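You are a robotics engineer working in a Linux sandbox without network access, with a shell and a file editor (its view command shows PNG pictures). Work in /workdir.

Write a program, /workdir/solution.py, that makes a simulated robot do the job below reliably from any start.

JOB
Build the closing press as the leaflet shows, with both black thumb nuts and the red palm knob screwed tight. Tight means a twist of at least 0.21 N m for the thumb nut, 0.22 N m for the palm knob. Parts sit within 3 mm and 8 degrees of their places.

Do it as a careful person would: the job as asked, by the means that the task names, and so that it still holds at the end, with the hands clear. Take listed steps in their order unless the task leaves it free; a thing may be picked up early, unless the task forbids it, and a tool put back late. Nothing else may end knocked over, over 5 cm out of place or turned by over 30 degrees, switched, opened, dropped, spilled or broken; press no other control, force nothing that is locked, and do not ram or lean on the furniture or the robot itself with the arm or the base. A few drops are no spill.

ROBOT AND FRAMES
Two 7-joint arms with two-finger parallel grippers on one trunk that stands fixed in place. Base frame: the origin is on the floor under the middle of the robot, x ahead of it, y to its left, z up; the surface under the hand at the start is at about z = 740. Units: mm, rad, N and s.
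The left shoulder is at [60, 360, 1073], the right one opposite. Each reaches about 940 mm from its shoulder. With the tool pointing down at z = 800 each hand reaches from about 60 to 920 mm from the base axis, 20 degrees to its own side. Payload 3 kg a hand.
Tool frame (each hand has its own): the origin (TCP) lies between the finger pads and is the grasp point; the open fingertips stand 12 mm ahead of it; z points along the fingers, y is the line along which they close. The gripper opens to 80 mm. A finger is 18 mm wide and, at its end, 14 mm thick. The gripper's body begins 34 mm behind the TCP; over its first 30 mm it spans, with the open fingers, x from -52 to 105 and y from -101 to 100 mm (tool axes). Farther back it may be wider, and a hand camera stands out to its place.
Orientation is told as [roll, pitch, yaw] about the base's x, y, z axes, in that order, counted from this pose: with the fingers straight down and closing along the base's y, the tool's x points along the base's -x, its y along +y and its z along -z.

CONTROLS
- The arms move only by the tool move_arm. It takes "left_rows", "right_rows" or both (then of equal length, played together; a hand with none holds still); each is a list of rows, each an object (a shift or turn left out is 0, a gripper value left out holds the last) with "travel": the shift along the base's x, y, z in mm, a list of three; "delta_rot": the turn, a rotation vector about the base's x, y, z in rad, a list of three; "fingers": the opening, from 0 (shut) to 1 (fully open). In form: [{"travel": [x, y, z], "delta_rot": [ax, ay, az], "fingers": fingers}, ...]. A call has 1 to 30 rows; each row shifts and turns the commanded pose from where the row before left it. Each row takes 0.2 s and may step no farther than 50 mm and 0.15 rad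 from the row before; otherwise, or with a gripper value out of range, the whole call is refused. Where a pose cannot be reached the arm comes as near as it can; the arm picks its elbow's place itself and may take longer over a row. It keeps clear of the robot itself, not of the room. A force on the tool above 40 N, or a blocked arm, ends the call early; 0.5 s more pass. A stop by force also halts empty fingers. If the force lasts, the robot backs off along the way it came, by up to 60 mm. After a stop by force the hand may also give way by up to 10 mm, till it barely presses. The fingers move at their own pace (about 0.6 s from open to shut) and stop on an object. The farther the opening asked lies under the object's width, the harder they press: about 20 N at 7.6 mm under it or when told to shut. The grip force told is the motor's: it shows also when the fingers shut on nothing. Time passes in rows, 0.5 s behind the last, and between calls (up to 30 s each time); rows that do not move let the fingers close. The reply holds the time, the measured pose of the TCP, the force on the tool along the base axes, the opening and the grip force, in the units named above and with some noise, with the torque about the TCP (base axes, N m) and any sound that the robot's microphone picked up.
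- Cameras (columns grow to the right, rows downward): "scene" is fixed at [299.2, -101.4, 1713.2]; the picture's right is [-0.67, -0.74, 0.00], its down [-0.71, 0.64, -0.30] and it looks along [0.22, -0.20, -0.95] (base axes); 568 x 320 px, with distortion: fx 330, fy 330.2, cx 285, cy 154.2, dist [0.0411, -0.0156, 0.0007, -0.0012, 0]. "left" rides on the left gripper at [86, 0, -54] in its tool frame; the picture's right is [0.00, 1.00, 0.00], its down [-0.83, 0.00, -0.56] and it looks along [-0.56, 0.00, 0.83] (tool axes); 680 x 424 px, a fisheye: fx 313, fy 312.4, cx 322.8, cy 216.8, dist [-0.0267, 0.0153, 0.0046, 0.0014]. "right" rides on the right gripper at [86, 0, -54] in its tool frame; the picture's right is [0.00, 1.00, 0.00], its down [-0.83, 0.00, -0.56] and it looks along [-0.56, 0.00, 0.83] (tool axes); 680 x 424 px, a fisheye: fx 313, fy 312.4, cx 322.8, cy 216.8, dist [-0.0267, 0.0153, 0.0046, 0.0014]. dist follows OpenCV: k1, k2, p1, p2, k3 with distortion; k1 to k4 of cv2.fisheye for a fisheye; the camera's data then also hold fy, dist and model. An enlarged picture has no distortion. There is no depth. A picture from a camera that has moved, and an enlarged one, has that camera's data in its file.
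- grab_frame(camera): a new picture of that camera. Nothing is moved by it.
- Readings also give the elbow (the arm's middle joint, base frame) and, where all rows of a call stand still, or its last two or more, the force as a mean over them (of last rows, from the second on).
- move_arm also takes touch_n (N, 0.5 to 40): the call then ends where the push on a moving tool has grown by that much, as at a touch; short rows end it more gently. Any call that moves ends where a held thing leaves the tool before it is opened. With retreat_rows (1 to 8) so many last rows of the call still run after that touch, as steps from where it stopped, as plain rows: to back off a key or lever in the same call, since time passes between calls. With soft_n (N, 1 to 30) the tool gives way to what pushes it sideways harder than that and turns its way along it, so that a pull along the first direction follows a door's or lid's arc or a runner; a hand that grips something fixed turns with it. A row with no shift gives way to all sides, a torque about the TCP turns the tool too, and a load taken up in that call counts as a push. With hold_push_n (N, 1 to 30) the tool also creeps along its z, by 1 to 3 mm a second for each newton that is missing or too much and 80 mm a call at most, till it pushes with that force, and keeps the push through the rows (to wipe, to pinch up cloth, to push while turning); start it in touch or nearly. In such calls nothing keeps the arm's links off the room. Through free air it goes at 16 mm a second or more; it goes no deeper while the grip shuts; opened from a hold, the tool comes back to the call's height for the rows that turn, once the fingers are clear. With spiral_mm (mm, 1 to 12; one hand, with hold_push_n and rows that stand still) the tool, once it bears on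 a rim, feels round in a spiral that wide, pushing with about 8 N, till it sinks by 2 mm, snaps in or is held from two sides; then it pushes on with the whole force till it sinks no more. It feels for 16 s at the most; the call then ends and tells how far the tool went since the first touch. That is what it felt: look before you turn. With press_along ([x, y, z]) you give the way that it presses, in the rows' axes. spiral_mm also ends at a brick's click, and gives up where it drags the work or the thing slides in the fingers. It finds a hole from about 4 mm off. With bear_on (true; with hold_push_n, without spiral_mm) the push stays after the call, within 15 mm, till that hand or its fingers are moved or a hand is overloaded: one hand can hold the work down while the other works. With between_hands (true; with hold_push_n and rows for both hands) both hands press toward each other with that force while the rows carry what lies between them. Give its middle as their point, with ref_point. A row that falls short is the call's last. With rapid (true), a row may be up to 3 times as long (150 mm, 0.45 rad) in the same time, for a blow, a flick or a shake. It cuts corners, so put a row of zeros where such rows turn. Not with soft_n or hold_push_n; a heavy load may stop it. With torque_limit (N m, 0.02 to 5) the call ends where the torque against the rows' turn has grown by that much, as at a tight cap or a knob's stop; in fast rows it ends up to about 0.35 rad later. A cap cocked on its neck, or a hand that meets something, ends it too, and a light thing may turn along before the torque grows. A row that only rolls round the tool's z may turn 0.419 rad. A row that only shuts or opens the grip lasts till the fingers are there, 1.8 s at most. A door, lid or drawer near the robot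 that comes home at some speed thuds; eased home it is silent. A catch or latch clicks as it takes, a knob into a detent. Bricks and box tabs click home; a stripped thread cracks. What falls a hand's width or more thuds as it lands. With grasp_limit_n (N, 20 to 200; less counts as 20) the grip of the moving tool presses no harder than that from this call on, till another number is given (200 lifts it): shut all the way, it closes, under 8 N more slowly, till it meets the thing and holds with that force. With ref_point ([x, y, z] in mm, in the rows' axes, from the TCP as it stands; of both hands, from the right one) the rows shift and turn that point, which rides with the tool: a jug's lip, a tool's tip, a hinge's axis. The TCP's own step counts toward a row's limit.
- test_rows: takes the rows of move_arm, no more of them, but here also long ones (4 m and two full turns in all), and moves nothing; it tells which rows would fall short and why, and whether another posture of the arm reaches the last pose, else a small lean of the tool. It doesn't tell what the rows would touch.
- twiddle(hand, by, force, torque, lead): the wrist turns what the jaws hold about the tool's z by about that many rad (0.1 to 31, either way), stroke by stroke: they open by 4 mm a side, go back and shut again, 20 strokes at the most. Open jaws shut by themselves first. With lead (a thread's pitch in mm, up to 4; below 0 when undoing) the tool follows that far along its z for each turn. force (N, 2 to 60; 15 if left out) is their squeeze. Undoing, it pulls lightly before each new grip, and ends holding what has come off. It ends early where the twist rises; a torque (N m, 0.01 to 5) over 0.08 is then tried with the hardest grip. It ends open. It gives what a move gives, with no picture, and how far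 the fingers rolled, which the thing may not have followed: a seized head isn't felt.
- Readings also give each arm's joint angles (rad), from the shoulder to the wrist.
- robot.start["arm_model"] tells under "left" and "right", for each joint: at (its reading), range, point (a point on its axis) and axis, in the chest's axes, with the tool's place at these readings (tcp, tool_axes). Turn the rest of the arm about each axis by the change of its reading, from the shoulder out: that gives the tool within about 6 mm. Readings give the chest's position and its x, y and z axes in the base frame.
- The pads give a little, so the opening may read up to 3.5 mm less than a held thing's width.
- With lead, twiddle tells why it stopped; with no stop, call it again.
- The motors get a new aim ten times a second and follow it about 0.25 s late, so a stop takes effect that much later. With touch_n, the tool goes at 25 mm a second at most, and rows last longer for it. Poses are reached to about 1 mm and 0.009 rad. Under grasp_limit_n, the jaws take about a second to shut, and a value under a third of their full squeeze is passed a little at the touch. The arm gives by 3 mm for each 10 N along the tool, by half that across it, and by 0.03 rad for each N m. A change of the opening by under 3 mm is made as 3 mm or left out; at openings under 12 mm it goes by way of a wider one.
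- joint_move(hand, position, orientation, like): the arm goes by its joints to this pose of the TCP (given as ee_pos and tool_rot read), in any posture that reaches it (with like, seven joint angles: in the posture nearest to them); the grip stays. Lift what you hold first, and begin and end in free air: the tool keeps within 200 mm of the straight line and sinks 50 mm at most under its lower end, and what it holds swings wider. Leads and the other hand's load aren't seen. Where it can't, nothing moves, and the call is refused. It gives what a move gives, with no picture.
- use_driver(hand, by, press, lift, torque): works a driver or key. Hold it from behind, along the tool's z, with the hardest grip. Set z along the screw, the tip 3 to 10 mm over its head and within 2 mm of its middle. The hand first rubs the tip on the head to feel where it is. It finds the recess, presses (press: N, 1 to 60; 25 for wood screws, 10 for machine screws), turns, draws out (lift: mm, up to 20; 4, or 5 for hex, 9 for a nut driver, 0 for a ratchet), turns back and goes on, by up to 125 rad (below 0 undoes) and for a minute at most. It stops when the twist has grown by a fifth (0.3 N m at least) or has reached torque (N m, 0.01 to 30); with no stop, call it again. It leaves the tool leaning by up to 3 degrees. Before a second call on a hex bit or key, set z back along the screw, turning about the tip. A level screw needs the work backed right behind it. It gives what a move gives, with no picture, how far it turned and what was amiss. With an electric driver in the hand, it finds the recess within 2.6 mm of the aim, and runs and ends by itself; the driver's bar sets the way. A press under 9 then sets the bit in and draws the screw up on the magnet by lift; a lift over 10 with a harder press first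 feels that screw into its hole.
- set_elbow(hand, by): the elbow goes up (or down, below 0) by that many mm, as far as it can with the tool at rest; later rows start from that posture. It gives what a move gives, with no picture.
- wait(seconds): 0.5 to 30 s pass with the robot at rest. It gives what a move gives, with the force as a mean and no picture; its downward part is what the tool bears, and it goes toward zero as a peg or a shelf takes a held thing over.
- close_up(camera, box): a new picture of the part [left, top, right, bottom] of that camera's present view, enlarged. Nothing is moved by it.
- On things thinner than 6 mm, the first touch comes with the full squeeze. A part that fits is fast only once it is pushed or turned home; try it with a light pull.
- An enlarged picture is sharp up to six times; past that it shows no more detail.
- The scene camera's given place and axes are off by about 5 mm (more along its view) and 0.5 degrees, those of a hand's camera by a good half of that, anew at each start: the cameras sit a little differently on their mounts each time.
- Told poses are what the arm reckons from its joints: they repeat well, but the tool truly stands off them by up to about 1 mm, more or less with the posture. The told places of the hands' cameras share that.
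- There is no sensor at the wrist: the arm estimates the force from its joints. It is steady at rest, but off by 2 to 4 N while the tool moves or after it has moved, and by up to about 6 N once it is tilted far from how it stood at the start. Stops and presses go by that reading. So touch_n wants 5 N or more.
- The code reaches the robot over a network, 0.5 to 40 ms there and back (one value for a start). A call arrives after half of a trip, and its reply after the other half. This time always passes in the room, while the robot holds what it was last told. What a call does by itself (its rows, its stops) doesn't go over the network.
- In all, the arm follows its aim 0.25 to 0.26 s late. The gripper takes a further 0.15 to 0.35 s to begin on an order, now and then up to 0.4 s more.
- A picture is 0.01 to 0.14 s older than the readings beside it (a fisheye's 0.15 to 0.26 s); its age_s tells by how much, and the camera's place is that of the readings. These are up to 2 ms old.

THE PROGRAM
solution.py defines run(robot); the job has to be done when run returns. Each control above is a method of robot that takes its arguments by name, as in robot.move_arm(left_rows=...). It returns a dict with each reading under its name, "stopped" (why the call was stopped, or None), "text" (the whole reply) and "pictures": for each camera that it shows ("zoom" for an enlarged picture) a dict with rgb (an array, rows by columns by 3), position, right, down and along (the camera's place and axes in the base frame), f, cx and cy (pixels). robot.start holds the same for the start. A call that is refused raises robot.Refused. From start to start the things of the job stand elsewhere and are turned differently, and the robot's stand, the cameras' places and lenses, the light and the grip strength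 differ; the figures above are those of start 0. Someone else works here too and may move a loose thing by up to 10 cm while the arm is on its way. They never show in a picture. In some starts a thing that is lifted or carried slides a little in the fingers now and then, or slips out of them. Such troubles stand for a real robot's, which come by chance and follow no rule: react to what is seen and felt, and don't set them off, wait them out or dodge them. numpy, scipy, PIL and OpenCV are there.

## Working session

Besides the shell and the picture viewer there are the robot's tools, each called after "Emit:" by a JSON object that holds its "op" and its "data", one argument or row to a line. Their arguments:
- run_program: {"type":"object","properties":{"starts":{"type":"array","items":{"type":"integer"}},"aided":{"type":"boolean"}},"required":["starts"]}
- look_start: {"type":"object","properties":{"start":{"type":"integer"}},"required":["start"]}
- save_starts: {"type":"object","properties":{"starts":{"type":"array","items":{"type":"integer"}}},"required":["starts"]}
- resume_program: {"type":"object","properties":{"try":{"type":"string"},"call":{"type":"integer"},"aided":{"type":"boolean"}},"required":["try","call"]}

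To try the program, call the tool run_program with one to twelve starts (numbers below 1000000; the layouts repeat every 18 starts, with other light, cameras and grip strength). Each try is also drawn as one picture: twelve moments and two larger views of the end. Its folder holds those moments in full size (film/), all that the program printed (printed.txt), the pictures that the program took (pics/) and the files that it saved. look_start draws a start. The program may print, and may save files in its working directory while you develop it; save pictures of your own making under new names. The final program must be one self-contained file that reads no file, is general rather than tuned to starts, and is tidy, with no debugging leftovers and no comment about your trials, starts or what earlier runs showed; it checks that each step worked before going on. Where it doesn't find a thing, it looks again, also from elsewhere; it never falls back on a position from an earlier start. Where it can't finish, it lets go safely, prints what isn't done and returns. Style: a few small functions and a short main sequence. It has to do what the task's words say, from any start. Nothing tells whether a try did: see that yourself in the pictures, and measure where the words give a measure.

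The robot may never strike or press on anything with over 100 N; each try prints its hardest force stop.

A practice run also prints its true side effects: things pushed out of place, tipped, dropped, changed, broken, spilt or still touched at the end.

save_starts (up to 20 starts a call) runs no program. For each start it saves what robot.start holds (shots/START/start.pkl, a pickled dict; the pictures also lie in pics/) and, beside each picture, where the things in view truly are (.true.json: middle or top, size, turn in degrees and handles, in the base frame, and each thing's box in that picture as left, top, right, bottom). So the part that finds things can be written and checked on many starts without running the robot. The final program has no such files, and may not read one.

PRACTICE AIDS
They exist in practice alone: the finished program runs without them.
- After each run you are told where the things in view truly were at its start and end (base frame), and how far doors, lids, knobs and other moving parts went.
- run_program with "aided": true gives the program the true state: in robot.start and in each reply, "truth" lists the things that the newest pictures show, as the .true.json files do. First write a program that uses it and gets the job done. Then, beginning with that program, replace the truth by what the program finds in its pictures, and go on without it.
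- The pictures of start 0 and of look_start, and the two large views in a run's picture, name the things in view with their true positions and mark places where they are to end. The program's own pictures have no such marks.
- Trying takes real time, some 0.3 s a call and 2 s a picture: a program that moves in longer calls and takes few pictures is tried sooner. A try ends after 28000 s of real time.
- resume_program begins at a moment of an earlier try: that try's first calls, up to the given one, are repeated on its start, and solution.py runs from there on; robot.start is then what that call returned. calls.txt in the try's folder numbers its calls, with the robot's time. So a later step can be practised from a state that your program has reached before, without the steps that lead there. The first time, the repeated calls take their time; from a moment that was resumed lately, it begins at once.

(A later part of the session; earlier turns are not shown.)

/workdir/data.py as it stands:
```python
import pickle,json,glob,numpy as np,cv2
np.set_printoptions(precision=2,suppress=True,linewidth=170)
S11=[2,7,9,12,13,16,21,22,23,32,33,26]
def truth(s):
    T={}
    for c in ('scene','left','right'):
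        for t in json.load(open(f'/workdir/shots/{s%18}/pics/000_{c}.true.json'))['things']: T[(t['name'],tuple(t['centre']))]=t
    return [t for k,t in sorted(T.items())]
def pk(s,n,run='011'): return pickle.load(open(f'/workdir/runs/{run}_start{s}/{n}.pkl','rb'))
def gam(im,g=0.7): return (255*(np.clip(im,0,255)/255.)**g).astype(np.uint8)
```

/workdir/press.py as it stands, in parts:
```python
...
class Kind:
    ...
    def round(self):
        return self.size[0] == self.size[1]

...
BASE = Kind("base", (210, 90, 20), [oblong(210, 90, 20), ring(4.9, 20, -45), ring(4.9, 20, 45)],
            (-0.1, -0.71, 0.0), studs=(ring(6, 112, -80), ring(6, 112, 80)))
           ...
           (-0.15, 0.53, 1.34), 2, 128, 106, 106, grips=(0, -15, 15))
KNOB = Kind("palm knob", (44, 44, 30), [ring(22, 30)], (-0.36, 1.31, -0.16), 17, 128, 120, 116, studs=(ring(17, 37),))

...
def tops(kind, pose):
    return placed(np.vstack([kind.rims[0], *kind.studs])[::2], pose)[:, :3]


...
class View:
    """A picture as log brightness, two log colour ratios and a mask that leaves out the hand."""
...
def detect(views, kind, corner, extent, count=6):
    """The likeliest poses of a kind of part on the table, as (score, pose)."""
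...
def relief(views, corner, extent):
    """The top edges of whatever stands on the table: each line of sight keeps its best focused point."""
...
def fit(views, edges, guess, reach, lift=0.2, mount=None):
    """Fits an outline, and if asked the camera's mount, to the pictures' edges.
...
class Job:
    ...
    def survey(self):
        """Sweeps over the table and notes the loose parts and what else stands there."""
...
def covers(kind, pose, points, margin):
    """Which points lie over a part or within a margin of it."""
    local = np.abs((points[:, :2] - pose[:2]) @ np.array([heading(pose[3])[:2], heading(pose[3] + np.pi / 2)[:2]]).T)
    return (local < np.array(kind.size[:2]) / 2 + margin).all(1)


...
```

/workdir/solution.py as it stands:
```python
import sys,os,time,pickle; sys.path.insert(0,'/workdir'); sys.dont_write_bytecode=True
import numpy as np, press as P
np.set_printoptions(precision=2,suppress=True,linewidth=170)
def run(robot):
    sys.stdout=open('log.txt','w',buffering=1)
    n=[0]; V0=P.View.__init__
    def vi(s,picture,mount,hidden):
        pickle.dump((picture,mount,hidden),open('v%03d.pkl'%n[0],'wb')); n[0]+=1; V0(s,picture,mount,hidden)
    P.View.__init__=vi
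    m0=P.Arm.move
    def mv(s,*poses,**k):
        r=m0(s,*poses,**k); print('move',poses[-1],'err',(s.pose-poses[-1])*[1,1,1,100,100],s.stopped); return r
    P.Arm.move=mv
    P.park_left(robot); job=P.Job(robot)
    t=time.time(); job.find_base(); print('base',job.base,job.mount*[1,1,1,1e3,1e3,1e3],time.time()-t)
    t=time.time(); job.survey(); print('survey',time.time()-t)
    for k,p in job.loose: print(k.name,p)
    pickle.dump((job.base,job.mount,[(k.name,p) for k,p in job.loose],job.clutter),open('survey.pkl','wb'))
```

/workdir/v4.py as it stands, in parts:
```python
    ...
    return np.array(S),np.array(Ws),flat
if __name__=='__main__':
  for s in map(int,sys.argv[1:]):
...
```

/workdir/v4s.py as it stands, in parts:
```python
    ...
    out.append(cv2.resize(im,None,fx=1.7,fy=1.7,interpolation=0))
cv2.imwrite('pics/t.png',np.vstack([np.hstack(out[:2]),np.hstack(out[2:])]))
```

Emit:
{"op": "run_program", "data": {
  "starts": [38,41,43,44,45,46,48,49]
}}

```text
start 38: the program ran to its end; ended at 59 s after 52 calls; force stops 0; side effects: none; picture: runs/012_start38/film.png
truly, at the start (base frame, mm): press base middle [418.0, -299.0, 796.0], turned -100.0 degrees; die block middle [264.0, -266.0, 748.0], turned -93.0 degrees; ram plate middle [547.0, -278.0, 762.0], turned -88.0 degrees; keeper bar middle [351.0, -547.0, 745.0], turned -145.0 degrees; lock nest middle [390.0, -153.0, 753.0], turned -107.0 degrees; locating pin middle [403.0, -83.0, 759.0], turned 29.0 degrees; punch middle [389.0, -24.0, 762.0], turned 18.0 degrees; stop collar middle [448.0, -104.0, 754.0], turned 100.0 degrees; return spring middle [248.0, -393.0, 758.0], turned 154.0 degrees; lock nest middle [252.0, -21.0, 753.0], turned -96.0 degrees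; locating pin middle [277.0, -168.0, 759.0], turned 169.0 degrees; punch middle [512.0, -51.0, 762.0], turned -60.0 degrees; stop collar middle [512.0, -133.0, 754.0], turned -165.0 degrees; return spring middle [298.0, -393.0, 758.0], turned -29.0 degrees; thumb nut middle [502.0, -480.0, 748.0], turned 36.0 degrees; thumb nut middle [544.0, -413.0, 748.0], turned -15.0 degrees
truly, at the end (base frame, mm): press base middle [418.0, -299.0, 796.0], turned -100.0 degrees; die block middle [264.0, -266.0, 748.0], turned -93.0 degrees; ram plate middle [547.0, -278.0, 762.0], turned -88.0 degrees; keeper bar middle [351.0, -547.0, 745.0], turned -145.0 degrees; lock nest middle [390.0, -153.0, 753.0], turned -107.0 degrees; locating pin middle [403.0, -83.0, 759.0], turned 29.0 degrees; punch middle [389.0, -24.0, 762.0], turned 18.0 degrees; stop collar middle [448.0, -104.0, 754.0], turned 100.0 degrees; return spring middle [248.0, -393.0, 758.0], turned 154.0 degrees; lock nest middle [252.0, -21.0, 753.0], turned -96.0 degrees; locating pin middle [277.0, -168.0, 759.0], turned 169.0 degrees; punch middle [512.0, -51.0, 762.0], turned -60.0 degrees; stop collar middle [512.0, -133.0, 754.0], turned -165.0 degrees; return spring middle [298.0, -393.0, 758.0], turned -29.0 degrees; thumb nut middle [502.0, -480.0, 748.0], turned 36.0 degrees; thumb nut middle [544.0, -413.0, 748.0], turned -15.0 degrees

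start 41: the program ran to its end; ended at 61 s after 52 calls; force stops 0; side effects: none; picture: runs/012_start41/film.png
truly, at the start (base frame, mm): press base middle [604.0, -320.0, 796.0], turned -98.0 degrees; die block middle [414.0, -108.0, 748.0], turned -91.0 degrees; ram plate middle [724.0, -340.0, 762.0], turned -103.0 degrees; keeper bar middle [499.0, -266.0, 745.0], turned 177.0 degrees; lock nest middle [589.0, -128.0, 753.0], turned 154.0 degrees; locating pin middle [710.0, -174.0, 759.0], turned 35.0 degrees; punch middle [424.0, -212.0, 762.0], turned -54.0 degrees; stop collar middle [487.0, -414.0, 754.0], turned 114.0 degrees; return spring middle [745.0, -506.0, 758.0], turned 149.0 degrees; lock nest middle [729.0, -129.0, 753.0], turned 86.0 degrees; locating pin middle [512.0, -323.0, 759.0], turned -122.0 degrees; punch middle [465.0, -330.0, 762.0], turned 118.0 degrees; stop collar middle [676.0, -132.0, 754.0], turned -8.0 degrees; return spring middle [472.0, -510.0, 758.0], turned -137.0 degrees; thumb nut middle [811.0, -566.0, 748.0], turned -175.0 degrees; thumb nut middle [561.0, -514.0, 748.0], turned -55.0 degrees
truly, at the end (base frame, mm): press base middle [604.0, -320.0, 796.0], turned -98.0 degrees; die block middle [414.0, -108.0, 748.0], turned -91.0 degrees; ram plate middle [724.0, -340.0, 762.0], turned -103.0 degrees; keeper bar middle [499.0, -266.0, 745.0], turned 177.0 degrees; lock nest middle [589.0, -128.0, 753.0], turned 154.0 degrees; locating pin middle [710.0, -174.0, 759.0], turned 35.0 degrees; punch middle [424.0, -212.0, 762.0], turned -54.0 degrees; stop collar middle [487.0, -414.0, 754.0], turned 114.0 degrees; return spring middle [745.0, -506.0, 758.0], turned 149.0 degrees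; lock nest middle [729.0, -129.0, 753.0], turned 86.0 degrees; locating pin middle [512.0, -323.0, 759.0], turned -122.0 degrees; punch middle [465.0, -330.0, 762.0], turned 118.0 degrees; stop collar middle [676.0, -132.0, 754.0], turned -8.0 degrees; return spring middle [472.0, -510.0, 758.0], turned -137.0 degrees; thumb nut middle [811.0, -566.0, 748.0], turned -175.0 degrees; thumb nut middle [561.0, -514.0, 748.0], turned -55.0 degrees

start 43: the program ran to its end; ended at 60 s after 52 calls; force stops 0; side effects: none; picture: runs/012_start43/film.png
truly, at the start (base frame, mm): press base middle [695.0, -332.0, 796.0], turned -90.0 degrees; die block middle [547.0, -249.0, 748.0], turned 146.0 degrees; ram plate middle [811.0, -368.0, 762.0], turned 105.0 degrees; keeper bar middle [731.0, -514.0, 745.0], turned 28.0 degrees; lock nest middle [839.0, -184.0, 753.0], turned -82.0 degrees; locating pin middle [710.0, -121.0, 759.0], turned 177.0 degrees; punch middle [704.0, -152.0, 762.0], turned -13.0 degrees; stop collar middle [506.0, -116.0, 754.0], turned 89.0 degrees; return spring middle [627.0, -600.0, 758.0], turned -50.0 degrees; lock nest middle [788.0, -166.0, 753.0], turned -161.0 degrees; locating pin middle [535.0, -458.0, 759.0], turned -113.0 degrees; punch middle [595.0, -458.0, 762.0], turned -150.0 degrees; stop collar middle [745.0, -60.0, 754.0], turned -93.0 degrees; return spring middle [605.0, -323.0, 758.0], turned -96.0 degrees; thumb nut middle [778.0, -227.0, 748.0], turned -68.0 degrees; thumb nut middle [591.0, -533.0, 748.0], turned 169.0 degrees
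truly, at the end (base frame, mm): press base middle [695.0, -332.0, 796.0], turned -90.0 degrees; die block middle [547.0, -249.0, 748.0], turned 146.0 degrees; ram plate middle [811.0, -368.0, 762.0], turned 105.0 degrees; keeper bar middle [731.0, -514.0, 745.0], turned 28.0 degrees; lock nest middle [839.0, -184.0, 753.0], turned -82.0 degrees; locating pin middle [710.0, -121.0, 759.0], turned 177.0 degrees; punch middle [704.0, -152.0, 762.0], turned -13.0 degrees; stop collar middle [506.0, -116.0, 754.0], turned 89.0 degrees; return spring middle [627.0, -600.0, 758.0], turned -50.0 degrees; lock nest middle [788.0, -166.0, 753.0], turned -161.0 degrees; locating pin middle [535.0, -458.0, 759.0], turned -113.0 degrees; punch middle [595.0, -458.0, 762.0], turned -150.0 degrees; stop collar middle [745.0, -60.0, 754.0], turned -93.0 degrees; return spring middle [605.0, -323.0, 758.0], turned -96.0 degrees; thumb nut middle [778.0, -227.0, 748.0], turned -68.0 degrees; thumb nut middle [591.0, -533.0, 748.0], turned 169.0 degrees

start 44: the program ran to its end; ended at 61 s after 52 calls; force stops 0; side effects: none; picture: runs/012_start44/film.png
truly, at the start (base frame, mm): press base middle [643.0, -343.0, 796.0], turned -83.0 degrees; die block middle [506.0, -274.0, 748.0], turned -113.0 degrees; ram plate middle [744.0, -361.0, 762.0], turned -92.0 degrees; keeper bar middle [544.0, -497.0, 745.0], turned 106.0 degrees; lock nest middle [705.0, -153.0, 753.0], turned 54.0 degrees; locating pin middle [733.0, -58.0, 759.0], turned -143.0 degrees; punch middle [629.0, -93.0, 762.0], turned -117.0 degrees; stop collar middle [465.0, -179.0, 754.0], turned 32.0 degrees; return spring middle [746.0, -612.0, 758.0], turned 74.0 degrees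; lock nest middle [680.0, -205.0, 753.0], turned -180.0 degrees; locating pin middle [516.0, -53.0, 759.0], turned -90.0 degrees; punch middle [470.0, -94.0, 762.0], turned -109.0 degrees; stop collar middle [780.0, -213.0, 754.0], turned -43.0 degrees; return spring middle [799.0, -565.0, 758.0], turned 141.0 degrees; thumb nut middle [750.0, -508.0, 748.0], turned 127.0 degrees; thumb nut middle [499.0, -582.0, 748.0], turned -143.0 degrees
truly, at the end (base frame, mm): press base middle [643.0, -343.0, 796.0], turned -83.0 degrees; die block middle [506.0, -274.0, 748.0], turned -113.0 degrees; ram plate middle [744.0, -361.0, 762.0], turned -92.0 degrees; keeper bar middle [544.0, -497.0, 745.0], turned 106.0 degrees; lock nest middle [705.0, -153.0, 753.0], turned 54.0 degrees; locating pin middle [733.0, -58.0, 759.0], turned -143.0 degrees; punch middle [629.0, -93.0, 762.0], turned -117.0 degrees; stop collar middle [465.0, -179.0, 754.0], turned 32.0 degrees; return spring middle [746.0, -612.0, 758.0], turned 74.0 degrees; lock nest middle [680.0, -205.0, 753.0], turned -180.0 degrees; locating pin middle [516.0, -53.0, 759.0], turned -90.0 degrees; punch middle [470.0, -94.0, 762.0], turned -109.0 degrees; stop collar middle [780.0, -213.0, 754.0], turned -43.0 degrees; return spring middle [799.0, -565.0, 758.0], turned 141.0 degrees; thumb nut middle [750.0, -508.0, 748.0], turned 127.0 degrees; thumb nut middle [499.0, -582.0, 748.0], turned -143.0 degrees

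start 45: the program ran to its end; ended at 62 s after 52 calls; force stops 0; side effects: none; picture: runs/012_start45/film.png
truly, at the start (base frame, mm): press base middle [539.0, -426.0, 796.0], turned -94.0 degrees; die block middle [421.0, -412.0, 748.0], turned 106.0 degrees; ram plate middle [680.0, -506.0, 762.0], turned -85.0 degrees; keeper bar middle [487.0, -611.0, 745.0], turned -18.0 degrees; lock nest middle [709.0, -247.0, 753.0], turned -19.0 degrees; locating pin middle [532.0, -275.0, 759.0], turned -65.0 degrees; punch middle [404.0, -313.0, 762.0], turned 35.0 degrees; stop collar middle [597.0, -271.0, 754.0], turned -137.0 degrees; return spring middle [366.0, -627.0, 758.0], turned 54.0 degrees; lock nest middle [494.0, -682.0, 753.0], turned 94.0 degrees; locating pin middle [533.0, -184.0, 759.0], turned 146.0 degrees; punch middle [598.0, -603.0, 762.0], turned -8.0 degrees; stop collar middle [614.0, -168.0, 754.0], turned -37.0 degrees; return spring middle [507.0, -749.0, 758.0], turned 93.0 degrees; thumb nut middle [403.0, -695.0, 748.0], turned -115.0 degrees; thumb nut middle [601.0, -694.0, 748.0], turned 101.0 degrees
truly, at the end (base frame, mm): press base middle [539.0, -426.0, 796.0], turned -94.0 degrees; die block middle [421.0, -412.0, 748.0], turned 106.0 degrees; ram plate middle [680.0, -506.0, 762.0], turned -85.0 degrees; keeper bar middle [487.0, -611.0, 745.0], turned -18.0 degrees; lock nest middle [709.0, -247.0, 753.0], turned -19.0 degrees; locating pin middle [532.0, -275.0, 759.0], turned -65.0 degrees; punch middle [404.0, -313.0, 762.0], turned 35.0 degrees; stop collar middle [597.0, -271.0, 754.0], turned -137.0 degrees; return spring middle [366.0, -627.0, 758.0], turned 54.0 degrees;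 lock nest middle [494.0, -682.0, 753.0], turned 94.0 degrees; locating pin middle [533.0, -184.0, 759.0], turned 146.0 degrees; punch middle [598.0, -603.0, 762.0], turned -8.0 degrees; stop collar middle [614.0, -168.0, 754.0], turned -37.0 degrees; return spring middle [507.0, -749.0, 758.0], turned 93.0 degrees; thumb nut middle [403.0, -695.0, 748.0], turned -115.0 degrees; thumb nut middle [601.0, -694.0, 748.0], turned 101.0 degrees

start 46: the program ran to its end; ended at 60 s after 52 calls; force stops 0; side effects: none; picture: runs/012_start46/film.png
truly, at the start (base frame, mm): press base middle [471.0, -328.0, 796.0], turned -87.0 degrees; die block middle [315.0, -284.0, 748.0], turned 30.0 degrees; ram plate middle [570.0, -390.0, 762.0], turned -87.0 degrees; keeper bar middle [347.0, -621.0, 745.0], turned 125.0 degrees; lock nest middle [265.0, -192.0, 753.0], turned -63.0 degrees; locating pin middle [337.0, -381.0, 759.0], turned -11.0 degrees; punch middle [428.0, -128.0, 762.0], turned -60.0 degrees; stop collar middle [537.0, -117.0, 754.0], turned 34.0 degrees; return spring middle [483.0, -159.0, 758.0], turned -47.0 degrees; lock nest middle [296.0, -494.0, 753.0], turned 176.0 degrees; locating pin middle [600.0, -226.0, 759.0], turned 61.0 degrees; punch middle [285.0, -455.0, 762.0], turned 25.0 degrees; stop collar middle [587.0, -61.0, 754.0], turned 74.0 degrees; return spring middle [382.0, -402.0, 758.0], turned 2.0 degrees; thumb nut middle [522.0, -613.0, 748.0], turned -69.0 degrees; thumb nut middle [441.0, -488.0, 748.0], turned 74.0 degrees
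truly, at the end (base frame, mm): press base middle [471.0, -328.0, 796.0], turned -87.0 degrees; die block middle [315.0, -284.0, 748.0], turned 30.0 degrees; ram plate middle [570.0, -390.0, 762.0], turned -87.0 degrees; keeper bar middle [347.0, -621.0, 745.0], turned 125.0 degrees; lock nest middle [265.0, -192.0, 753.0], turned -63.0 degrees; locating pin middle [337.0, -381.0, 759.0], turned -11.0 degrees; punch middle [428.0, -128.0, 762.0], turned -60.0 degrees; stop collar middle [537.0, -117.0, 754.0], turned 34.0 degrees; return spring middle [483.0, -159.0, 758.0], turned -47.0 degrees; lock nest middle [296.0, -494.0, 753.0], turned 176.0 degrees; locating pin middle [600.0, -226.0, 759.0], turned 61.0 degrees; punch middle [285.0, -455.0, 762.0], turned 25.0 degrees; stop collar middle [587.0, -61.0, 754.0], turned 74.0 degrees; return spring middle [382.0, -402.0, 758.0], turned 2.0 degrees; thumb nut middle [522.0, -613.0, 748.0], turned -69.0 degrees; thumb nut middle [441.0, -488.0, 748.0], turned 74.0 degrees

start 48: the program ran to its end; ended at 62 s after 52 calls; force stops 0; side effects: none; picture: runs/012_start48/film.png
truly, at the start (base frame, mm): press base middle [595.0, -390.0, 796.0], turned -90.0 degrees; die block middle [406.0, -185.0, 748.0], turned 87.0 degrees; ram plate middle [723.0, -516.0, 762.0], turned -120.0 degrees; keeper bar middle [484.0, -500.0, 745.0], turned -78.0 degrees; lock nest middle [774.0, -190.0, 753.0], turned 23.0 degrees; locating pin middle [658.0, -218.0, 759.0], turned 65.0 degrees; punch middle [592.0, -241.0, 762.0], turned -125.0 degrees; stop collar middle [657.0, -109.0, 754.0], turned 14.0 degrees; return spring middle [833.0, -665.0, 758.0], turned 139.0 degrees; lock nest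 middle [674.0, -170.0, 753.0], turned 49.0 degrees; locating pin middle [716.0, -165.0, 759.0], turned -59.0 degrees; punch middle [505.0, -380.0, 762.0], turned -100.0 degrees; stop collar middle [739.0, -281.0, 754.0], turned 174.0 degrees; return spring middle [614.0, -586.0, 758.0], turned -7.0 degrees; thumb nut middle [673.0, -348.0, 748.0], turned -12.0 degrees; thumb nut middle [749.0, -366.0, 748.0], turned 108.0 degrees
truly, at the end (base frame, mm): press base middle [595.0, -390.0, 796.0], turned -90.0 degrees; die block middle [406.0, -185.0, 748.0], turned 87.0 degrees; ram plate middle [723.0, -516.0, 762.0], turned -120.0 degrees; keeper bar middle [484.0, -500.0, 745.0], turned -78.0 degrees; lock nest middle [774.0, -190.0, 753.0], turned 23.0 degrees; locating pin middle [658.0, -218.0, 759.0], turned 65.0 degrees; punch middle [592.0, -241.0, 762.0], turned -125.0 degrees; stop collar middle [657.0, -109.0, 754.0], turned 14.0 degrees; return spring middle [833.0, -665.0, 758.0], turned 139.0 degrees; lock nest middle [674.0, -170.0, 753.0], turned 49.0 degrees; locating pin middle [716.0, -165.0, 759.0], turned -59.0 degrees; punch middle [505.0, -380.0, 762.0], turned -100.0 degrees; stop collar middle [739.0, -281.0, 754.0], turned 174.0 degrees; return spring middle [614.0, -586.0, 758.0], turned -7.0 degrees; thumb nut middle [673.0, -348.0, 748.0], turned -12.0 degrees; thumb nut middle [749.0, -366.0, 748.0], turned 108.0 degrees

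start 49: the program ran to its end; ended at 60 s after 52 calls; force stops 0; side effects: none; picture: runs/012_start49/film.png
truly, at the start (base frame, mm): press base middle [683.0, -418.0, 796.0], turned -90.0 degrees; die block middle [547.0, -346.0, 748.0], turned -111.0 degrees; ram plate middle [780.0, -372.0, 762.0], turned -90.0 degrees; keeper bar middle [561.0, -505.0, 745.0], turned 3.0 degrees; lock nest middle [723.0, -244.0, 753.0], turned -12.0 degrees; locating pin middle [659.0, -276.0, 759.0], turned -158.0 degrees; punch middle [683.0, -242.0, 762.0], turned 140.0 degrees; stop collar middle [468.0, -239.0, 754.0], turned 31.0 degrees; return spring middle [433.0, -490.0, 758.0], turned -70.0 degrees; lock nest middle [672.0, -199.0, 753.0], turned 88.0 degrees; locating pin middle [557.0, -433.0, 759.0], turned 4.0 degrees; punch middle [460.0, -296.0, 762.0], turned 27.0 degrees; stop collar middle [571.0, -104.0, 754.0], turned 23.0 degrees; return spring middle [733.0, -634.0, 758.0], turned -80.0 degrees; thumb nut middle [817.0, -631.0, 748.0], turned 28.0 degrees; thumb nut middle [491.0, -584.0, 748.0], turned -59.0 degrees
truly, at the end (base frame, mm): press base middle [683.0, -418.0, 796.0], turned -90.0 degrees; die block middle [547.0, -346.0, 748.0], turned -111.0 degrees; ram plate middle [780.0, -372.0, 762.0], turned -90.0 degrees; keeper bar middle [561.0, -505.0, 745.0], turned 3.0 degrees; lock nest middle [723.0, -244.0, 753.0], turned -12.0 degrees; locating pin middle [659.0, -276.0, 759.0], turned -158.0 degrees; punch middle [683.0, -242.0, 762.0], turned 140.0 degrees; stop collar middle [468.0, -239.0, 754.0], turned 31.0 degrees; return spring middle [433.0, -490.0, 758.0], turned -70.0 degrees; lock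 nest middle [672.0, -199.0, 753.0], turned 88.0 degrees; locating pin middle [557.0, -433.0, 759.0], turned 4.0 degrees; punch middle [460.0, -296.0, 762.0], turned 27.0 degrees; stop collar middle [571.0, -104.0, 754.0], turned 23.0 degrees; return spring middle [733.0, -634.0, 758.0], turned -80.0 degrees; thumb nut middle [817.0, -631.0, 748.0], turned 28.0 degrees; thumb nut middle [491.0, -584.0, 748.0], turned -59.0 degrees
```

```bash
cd /workdir && cat > ev.py <<'EOF'
import sys,glob,importlib
from data import *
import press as P
KINDS={k.name:k for k,_,_ in P.STEPS}
def load(d,i,mount=None):
    p,m,h=pickle.load(open(f'{d}/v{i:03d}.pkl','rb')); return P.View(p,m if mount is None else mount,h)
def report(s,base,loose):
    T=truth(s); B=[t for t in T if t['name']=='press base'][0]; out=[]; worst=0
    for name,p in loose:
        c=[np.hypot(*(p[:2]-t['centre'][:2])) for t in T if t['name']==name]
        if name=='palm knob': out.append('knob %s'%p[:2]); continue
        if min(c)>4: out.append('BAD %s %s'%(name,p[:2]))
        else: worst=max(worst,min(c))
    print(s,'base err',base[:2]-B['centre'][:2],'z %.2f yaw %.2f'%(base[2],(np.degrees(base[3])-B['yaw']+90)%180-90),'n',len(loose),'worst %.1f'%worst,out)
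if __name__=='__main__':
    ims=[]
    for d in sorted(glob.glob('runs/012_*')):
        s=int(d.split('start')[1]); base,mount,loose,cl=pickle.load(open(d+'/survey.pkl','rb'))
        report(s,base,loose); print('    mount',mount*[1,1,1,1e3,1e3,1e3],len(cl))
        C=[load(d,i,mount) for i in range(3,9)]
        per=np.array([P.fit([v],P.BASE.edges,base,1.5)[0]-base for v in C]); print('    per view',(per*[1,1,1,57.3]).T[[0,1,3]].round(1).tolist())
        im=np.zeros((300,410,3),np.uint8); o=base[:2]-[300,390]
        col=cv2.applyColorMap(np.clip((cl[:,2]-740)*255/140,0,255).astype(np.uint8),cv2.COLORMAP_TURBO)[:,0]
        for q,c in zip(cl,col): cv2.circle(im,tuple(((q[:2]-o)/2).astype(int)[::-1].tolist()),1,c.tolist(),-1)
        for name,p in loose+[('base',base)]:
            for q in P.tops(KINDS.get(name,P.BASE),p): cv2.circle(im,tuple(((q[:2]-o)/2).astype(int)[::-1].tolist()),0,(255,255,255),-1)
        ims.append(im)
    ims.append(0*ims[0])
    cv2.imwrite('pics/t.png',np.vstack([np.hstack(ims[3*i:3*i+3]) for i in range(3)]))
EOF
python3 ev.py; cat runs/012_start38/log.txt | head -32
```

```text
38 base err [-0.49  0.6 ] z 740.01 yaw 0.03 n 16 worst 2.1 ['knob [ 230.51 -486.4 ]']
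    mount [-0.2  -1.8   2.02  1.54  1.08  1.23] 5358
    per view [[-0.1, -0.1, 0.2, 0.2, 0.1, -0.2], [-0.0, -0.3, 0.1, -0.2, 0.1, 0.0], [0.1, 0.1, 0.0, -0.1, -0.0, 0.0]]
41 base err [0.13 0.72] z 740.03 yaw 0.31 n 16 worst 1.3 ['knob [ 635.13 -533.28]']
    mount [-1.07 -2.68  7.1   1.46 -1.41  0.57] 5076
    per view [[-0.1, -0.4, 0.2, -0.0, 0.1, -0.2], [0.1, -0.7, -0.1, -0.0, -0.0, 0.1], [0.0, 0.1, 0.1, -0.1, -0.0, -0.0]]
43 base err [-0.24  1.03] z 740.02 yaw 0.54 n 16 worst 2.0 ['knob [ 768.76 -605.97]']
    mount [-0.6  -0.71  3.56  0.29 -1.    5.11] 5014
    per view [[0.2, -0.1, 0.1, -0.2, 0.1, -0.0], [-0.1, 0.3, -0.2, 0.0, 0.0, -0.1], [-0.1, 0.1, 0.1, -0.2, -0.1, -0.0]]
44 base err [0.85 1.52] z 740.00 yaw -0.37 n 16 worst 2.4 ['knob [ 625.85 -597.48]', 'BAD locating pin [ 855.85 -229.48]']
    mount [-0.   -2.25 -2.09 -1.08  4.88 -1.88] 4645
    per view [[-0.2, 0.1, 0.0, 0.0, 0.0, -0.1], [-0.0, -0.2, 0.1, -0.1, 0.0, -0.0], [0.0, 0.1, 0.0, -0.0, -0.1, -0.0]]
45 base err [0.49 0.13] z 739.99 yaw -0.16 n 16 worst 3.1 ['knob [ 693.49 -707.87]', 'BAD locating pin [ 748.49 -322.87]']
    mount [ 0.72  2.4  -2.14 -0.1   2.   -0.57] 5572
    per view [[-0.0, 0.0, -0.0, 0.0, -0.0, 0.1], [-0.1, -0.8, 0.0, 0.1, 0.3, -0.0], [0.0, 0.1, 0.1, 0.0, -0.1, -0.0]]
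46 base err [-0.76  0.1 ] z 740.01 yaw -0.12 n 16 worst 2.2 ['knob [ 268.24 -573.9 ]']
    mount [ 3.31  2.6   4.65 -1.65  1.92 -4.35] 5865
    per view [[-0.1, 0.1, -0.0, 0.0, -0.0, 0.0], [-0.2, -0.2, 0.2, -0.1, 0.1, -0.2], [0.0, 0.1, 0.1, -0.1, -0.0, -0.0]]
48 base err [-0.3   0.09] z 739.99 yaw -0.10 n 16 worst 2.3 ['knob [ 638.7  -660.91]']
    mount [-0.07  0.16 -2.85  2.12 -1.87 -1.88] 5073
    per view [[-0.1, -0.1, 0.2, -0.0, 0.1, -0.1], [0.1, -0.0, -0.1, -0.1, 0.2, 0.0], [-0.0, 0.1, 0.1, -0.1, -0.0, -0.0]]
49 base err [ 0.39 -0.09] z 740.00 yaw -0.24 n 16 worst 2.0 ['knob [ 597.39 -630.09]', 'BAD locating pin [ 839.39 -132.09]']
    mount [-2.69 -1.36 -0.78 -0.78 -0.9  -2.31] 4443
    per view [[0.0, 0.1, -0.0, -0.2, -0.0, 0.1], [-0.2, 0.1, -0.0, 0.1, -0.0, 0.0], [0.0, 0.0, 0.0, -0.2, -0.0, -0.0]]
move [ 400.  -520.  1080.     0.     0.2] err [-0.2 -0.5 -0.1  0.  -0.1] None
move [ 470.  -350.  1080.     0.     0.2] err [-0.3  0.2  0.   0.  -0.1] None
move [ 400.  -180.  1080.     0.     0.2] err [-0.1   0.    0.1   0.04 -0.1 ] None
move [ 418. -190.  910.    0.    0.] err [-0.1  0.1  0.4  0.2  0.5] None
move [ 418. -410.  910.    0.    0.] err [-1.1 -0.1 -0.1 -0.3 -0. ] None
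move [ 414.46 -250.13  910.     -1.5     0.  ] err [-0.36 -0.37  0.2  -0.3  -0.2 ] None
move [ 388. -300.  910.    0.    0.] err [ 0.   0.4  0.   0.2 -0. ] None
move [ 414.46 -349.87  910.      1.5     0.  ] err [-0.36 -0.03  0.3   0.1  -0.2 ] None
move [ 467.5  -307.06  910.      3.      0.  ] err [-0.4  -0.34 -0.2  -0.2  -0.2 ] None
base [ 417.51 -298.4   740.01    1.4 ] [-0.2  -1.8   2.02  1.54  1.08  1.23] 50.14533042907715
move [ 467.34 -307.19  935.      3.     -0.  ] err [-0.34 -0.11  0.   -0.12 -0.12] None
move [541.24 121.6  985.     1.45   0.3 ] err [ -3.94 -18.6   -3.4    7.29  -1.2 ] None
move [413.42  71.6  985.     1.45   0.3 ] err [ 0.68 -0.3   0.3   0.19  0.  ] None
move [261.88  21.6  985.     1.45   0.3 ] err [-0.38 -0.5   0.4  -0.01  0.  ] None
move [458.56 -28.4  985.     1.45   0.3 ] err [-0.06 -0.5   0.9   0.16  0.  ] None
move [520.72 -78.4  985.     1.45   0.3 ] err [-0.02 -0.2   0.1   0.16  0.  ] None
move [ 314.02 -128.4   985.      1.45    0.3 ] err [-0.12  0.    0.    0.19  0.  ] None
move [ 382.58 -178.4   985.      1.45    0.3 ] err [ 0.82  0.6   0.4  -0.68  0.  ] None
move [ 544.15 -228.4   985.      1.45    0.3 ] err [ 0.25 -0.1   0.1  -0.68  0.  ] None
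move [ 461.46 -278.4   985.      1.45    0.3 ] err [-0.46  0.    0.    0.25  0.  ] None
move [ 380.05 -328.4   985.      1.45    0.3 ] err [ 0.05 -0.2   0.2   0.31  0.  ] None
move [ 498.11 -378.4   985.      1.45    0.3 ] err [-0.21 -0.3   0.5   0.15  0.  ] None
move [ 529.46 -428.4   985.      1.45    0.3 ] err [-0.26 -0.3  -0.1  -0.24 -0.2 ] None
move [ 378.9  -478.4   985.      1.45    0.3 ] err [ 0.2   0.7   0.1  -0.24 -0.2 ] None
move [ 392.15 -528.4   985.      1.45    0.3 ] err [-0.15 -0.1   0.2  -0.24 -0.2 ] None
move [ 544.19 -578.4   985.      1.45    0.3 ] err [-0.09  0.1   0.1  -0.3  -0.2 ] None
move [ 403.75 -628.4   985.      1.45    0.3 ] err [ 0.35 -0.2  -0.1   0.05 -0.1 ] None
survey 105.4862072467804
ram plate [ 547.51 -276.4   740.      1.63]
lock nest [ 389.51 -152.4   740.      1.3 ]
die block [ 263.51 -266.4   740.      1.52]
keeper bar [ 352.51 -548.4   740.      0.62]
```

View /workdir/pics/t.png

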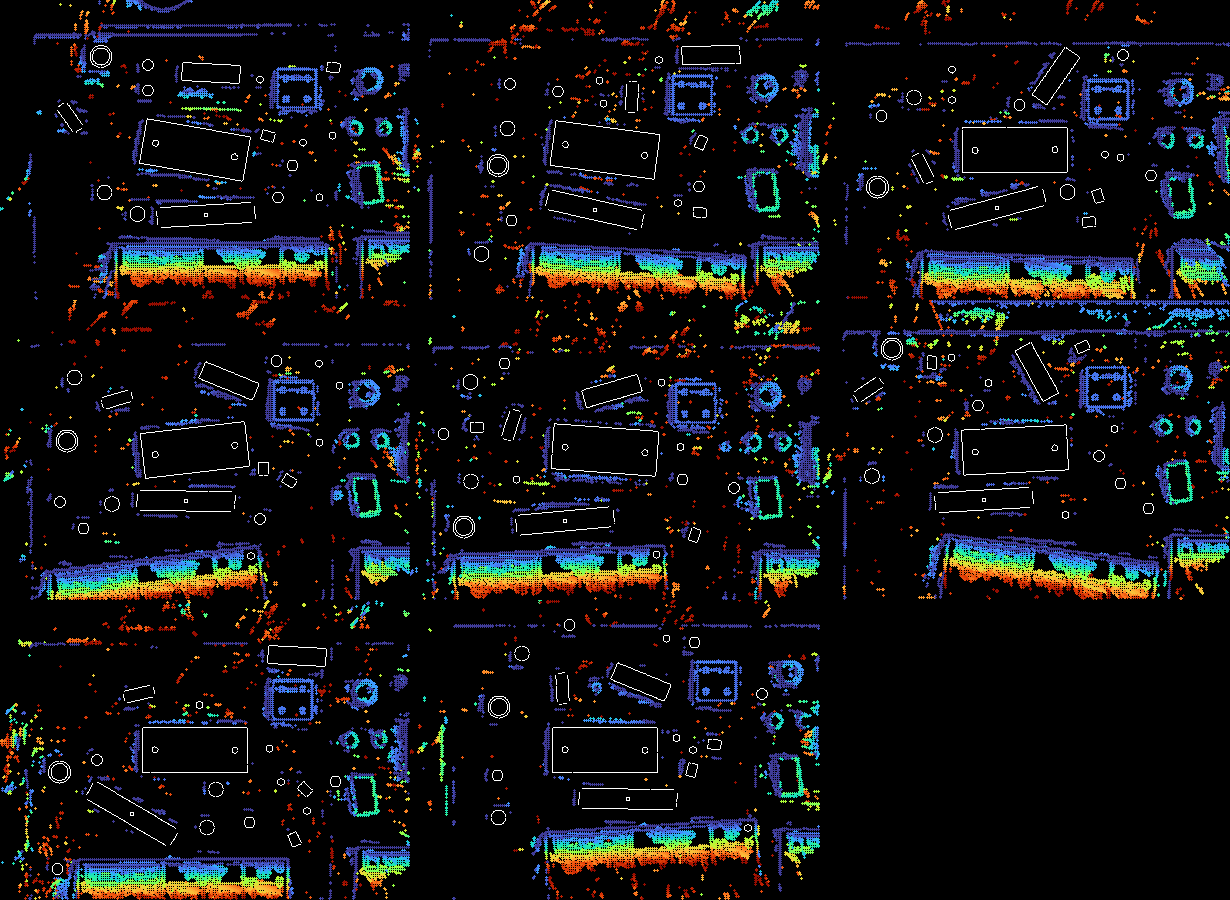

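```bash
cd /workdir && cat > ev2.py <<'EOF'
from ev import *
from scipy.spatial import cKDTree
R={}
for d in sorted(glob.glob('runs/012_*')):
    s=int(d.split('start')[1]); base,mount,loose,cl=pickle.load(open(d+'/survey.pkl','rb'))
    V=[load(d,i,mount) for i in range(9,25)]; corner,extent=base[:2]-[300,390],(600,820)
    R[s]=dict(base=base,pts=P.relief(V,corner,extent),det={n:P.detect(V,k,corner,extent) for n,k in KINDS.items()},knob=[p for n,p in loose if n=='palm knob'][0])
pickle.dump(R,open('/tmp/R.pkl','wb'))
EOF
time python3 ev2.py
cat > ev3.py <<'EOF'
from ev import *
R=pickle.load(open('/tmp/R.pkl','rb'))
for n,k in KINDS.items():
    tr=[];fa=[]
    for s,r in R.items():
        T=truth(s)+[dict(name='palm knob',centre=r['knob'])]; pts=r['pts']; pts=pts[pts[:,2]>752]
        for sc,p,e,c in r['det'][n]:
            d,name=min((np.hypot(*(p[:2]-t['centre'][:2])),t['name']) for t in T)
            crowd=(P.covers(k,p,pts,18)&~P.covers(k,p,pts,7)).sum()/(2*11*(k.size[0]+k.size[1]+50)/4)
            if d<4 and name==n: tr.append((sc,e,*c,crowd))
            elif not(d<40 and name==n): fa.append((round(sc,2),round(float(e),2),c.round(2).tolist().__repr__()[:0]+str(c),round(crowd,2),name if d<15 else '-',s))
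    tr=np.array(tr); print(n,len(tr),'min',tr.min(0),'med',np.median(tr,0),'max',tr.max(0))
    for f in sorted(fa,key=lambda f:-f[0])[:4]: print('      ',*f)
EOF
python3 ev3.py
```

```text
die block 8 min [ 0.57  0.61  0.04 -1.09 -1.09  0.02] med [ 0.61  0.65  0.07 -1.05 -1.06  0.09] max [ 0.64  0.67  0.11 -1.   -1.02  0.28]
locating pin 16 min [ 0.34  0.35 -0.34 -0.19 -0.27  0.  ] med [ 0.4   0.43 -0.26 -0.17 -0.26  0.01] max [ 0.46  0.48 -0.14 -0.14 -0.22  0.05]
       0.44 0.52 [ 0.02 -0.23 -0.26] 0.98 - 44
       0.4 0.49 [ 0.08 -0.23 -0.25] 0.95 - 45
       0.38 0.39 [-0.51 -0.23 -0.32] 1.59 - 41
       0.36 0.38 [-0.53 -0.25 -0.31] 1.9 - 46
lock nest 16 min [ 0.58  0.59  0.48 -0.29 -0.29  0.  ] med [ 0.65  0.66  0.62 -0.25 -0.26  0.02] max [ 0.74  0.75  0.68 -0.22 -0.24  0.17]
       0.27 0.28 [ 0.36 -0.25 -0.25] 0.99 - 43
       0.23 0.24 [ 0.43 -0.27 -0.3 ] 1.1 - 43
       0.23 0.27 [ 0.19 -0.23 -0.19] 1.48 - 44
       0.22 0.24 [ 0.3  -0.23 -0.23] 0.8 - 41
stop collar 16 min [ 0.47  0.49  0.03 -0.08  0.56  0.  ] med [0.52 0.57 0.23 0.02 0.72 0.01] max [0.57 0.61 0.37 0.12 0.8  0.11]
       0.34 0.39 [-0.02  0.04  0.94] 0.0 return spring 38
       0.33 0.41 [-0.06  0.04  1.01] 0.01 return spring 45
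       0.29 0.36 [0.02 0.04 1.  ] 0.02 return spring 38
       0.28 0.3 [-0.11  0.04  0.84] 0.0 return spring 49
return spring 16 min [ 0.37  0.45 -0.14  0.01  0.68  0.  ] med [0.49 0.52 0.1  0.03 0.87 0.  ] max [0.53 0.56 0.19 0.06 1.17 0.37]
       0.23 0.31 [0.09 0.09 0.62] 0.04 stop collar 43
       0.22 0.3 [0.05 0.06 0.59] 0.08 stop collar 43
       0.22 0.3 [-0.09  0.15  0.63] 0.0 stop collar 44
       0.22 0.28 [0.12 0.11 0.66] 0.01 stop collar 45
ram plate 8 min [ 0.75  0.77  0.45 -0.32 -0.36  0.  ] med [ 0.76  0.78  0.53 -0.29 -0.33  0.04] max [ 0.79  0.8   0.64 -0.28 -0.32  0.11]
       0.48 0.48 [ 0.51 -0.28 -0.32] 0.11 - 43
       0.45 0.47 [ 0.61 -0.31 -0.35] 0.12 - 38
       0.44 0.44 [ 0.47 -0.29 -0.33] 0.03 - 44
       0.43 0.43 [ 0.52 -0.28 -0.32] 0.01 - 49
thumb nut 16 min [ 0.47  0.48 -0.61 -0.26 -0.32  0.  ] med [ 0.5   0.53 -0.37 -0.21 -0.29  0.02] max [ 0.55  0.57 -0.3  -0.1  -0.21  0.16]
       0.13 0.19 [-0.15 -0.43 -0.16] 1.1 - 41
       0.13 0.2 [-0.42 -0.48 -0.1 ] 1.32 - 48
       0.12 0.24 [ 0.31 -0.22 -0.27] 0.11 - 45
       0.12 0.19 [-0.16 -0.45 -0.13] 1.17 - 46
punch 16 min [ 0.42  0.42  0.21 -0.26 -0.31  0.  ] med [ 0.64  0.67  0.57 -0.22 -0.26  0.02] max [ 0.74  0.76  0.67 -0.14 -0.19  0.12]
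       0.26 0.29 [ 0.25 -0.2  -0.15] 1.01 - 46
       0.26 0.26 [ 0.58 -0.23 -0.23] 0.65 - 49
       0.25 0.3 [ 0.17 -0.17 -0.12] 1.41 - 41
       0.25 0.26 [ 0.27 -0.24 -0.28] 1.27 - 43
keeper bar 8 min [ 0.28  0.6  -0.3   0.23  0.76  0.  ] med [ 0.57  0.66 -0.04  0.45  1.05  0.02] max [0.68 0.71 0.2  0.48 1.2  0.03]
       0.02 0.32 [0.03 0.01 0.02] 0.27 - 38
       0.02 0.33 [0.03 0.01 0.01] 0.27 - 38
       0.02 0.32 [0.04 0.01 0.01] 0.25 - 38
       0.02 0.34 [-0.07 -0.05 -0.04] 0.28 - 46
palm knob 8 min [ 0.51  0.54 -0.39  1.11 -0.18  0.05] med [ 0.56  0.6  -0.34  1.19 -0.1   0.13] max [ 0.61  0.64 -0.21  1.24 -0.06  0.55]
       0.07 0.29 [-0.09  0.23 -0.15] 1.35 - 43
       0.07 0.27 [-0.28  0.28 -0.09] 1.43 - 44
       0.06 0.28 [-0.35  0.2  -0.08] 1.36 - 48
       0.05 0.22 [-0.19  0.16 -0.08] 1.5 - 38
real	1m54.951s
user	2m7.314s
sys	0m2.602s
```

```bash
cd /workdir && grep -n "spiral\|twiddle" runs/009_start18/solution.py runs/010_start18/solution.py | cut -c1-260; grep -n -i "spiral\|twiddle\|stroke" runs/009_start18/printed.txt runs/010_start18/printed.txt runs/010_start18/log.txt 2>/dev/null | cut -c1-420 | head -12
```

```text
runs/010_start18/solution.py:18:            d=R.take(robot.twiddle(hand='right',by=31,force=20,torque=tq,lead=1.25)); R.st('tw'); extra(d)
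runs/010_start18/solution.py:25:    d=R.rows([{}]*3,hold_push_n=6,spiral_mm=3); R.st('spiral'); extra(d)
runs/010_start18/log.txt:6:      {'stopped': None, 'stops so far': '1, the hardest at 40 N', 'fingers rolled': 18.326, 'strokes': 7}
runs/010_start18/log.txt:8:      {'stopped': None, 'stops so far': '1, the hardest at 40 N', 'fingers rolled': 15.708, 'strokes': 6}
runs/010_start18/log.txt:10:      {'stopped': 'the twist at the wrist rose to the torque asked for', 'stops so far': '1, the hardest at 40 N', 'fingers rolled': 4.887, 'strokes': 4}
runs/010_start18/log.txt:20:strokes: 4
runs/010_start18/log.txt:26:spiral right t 436.9 p [ 541.6 -259.6  860.8] rpy [0.016, -0.007, -0.012] F [1.8 0.  2. ] T [ 0.07  0.15 -0.01] open 28.6 grip 44.2 stop stopped in row 3 (right hand): it sank and bears again, or is held from two sides; the commanded pose is now the measured one
```

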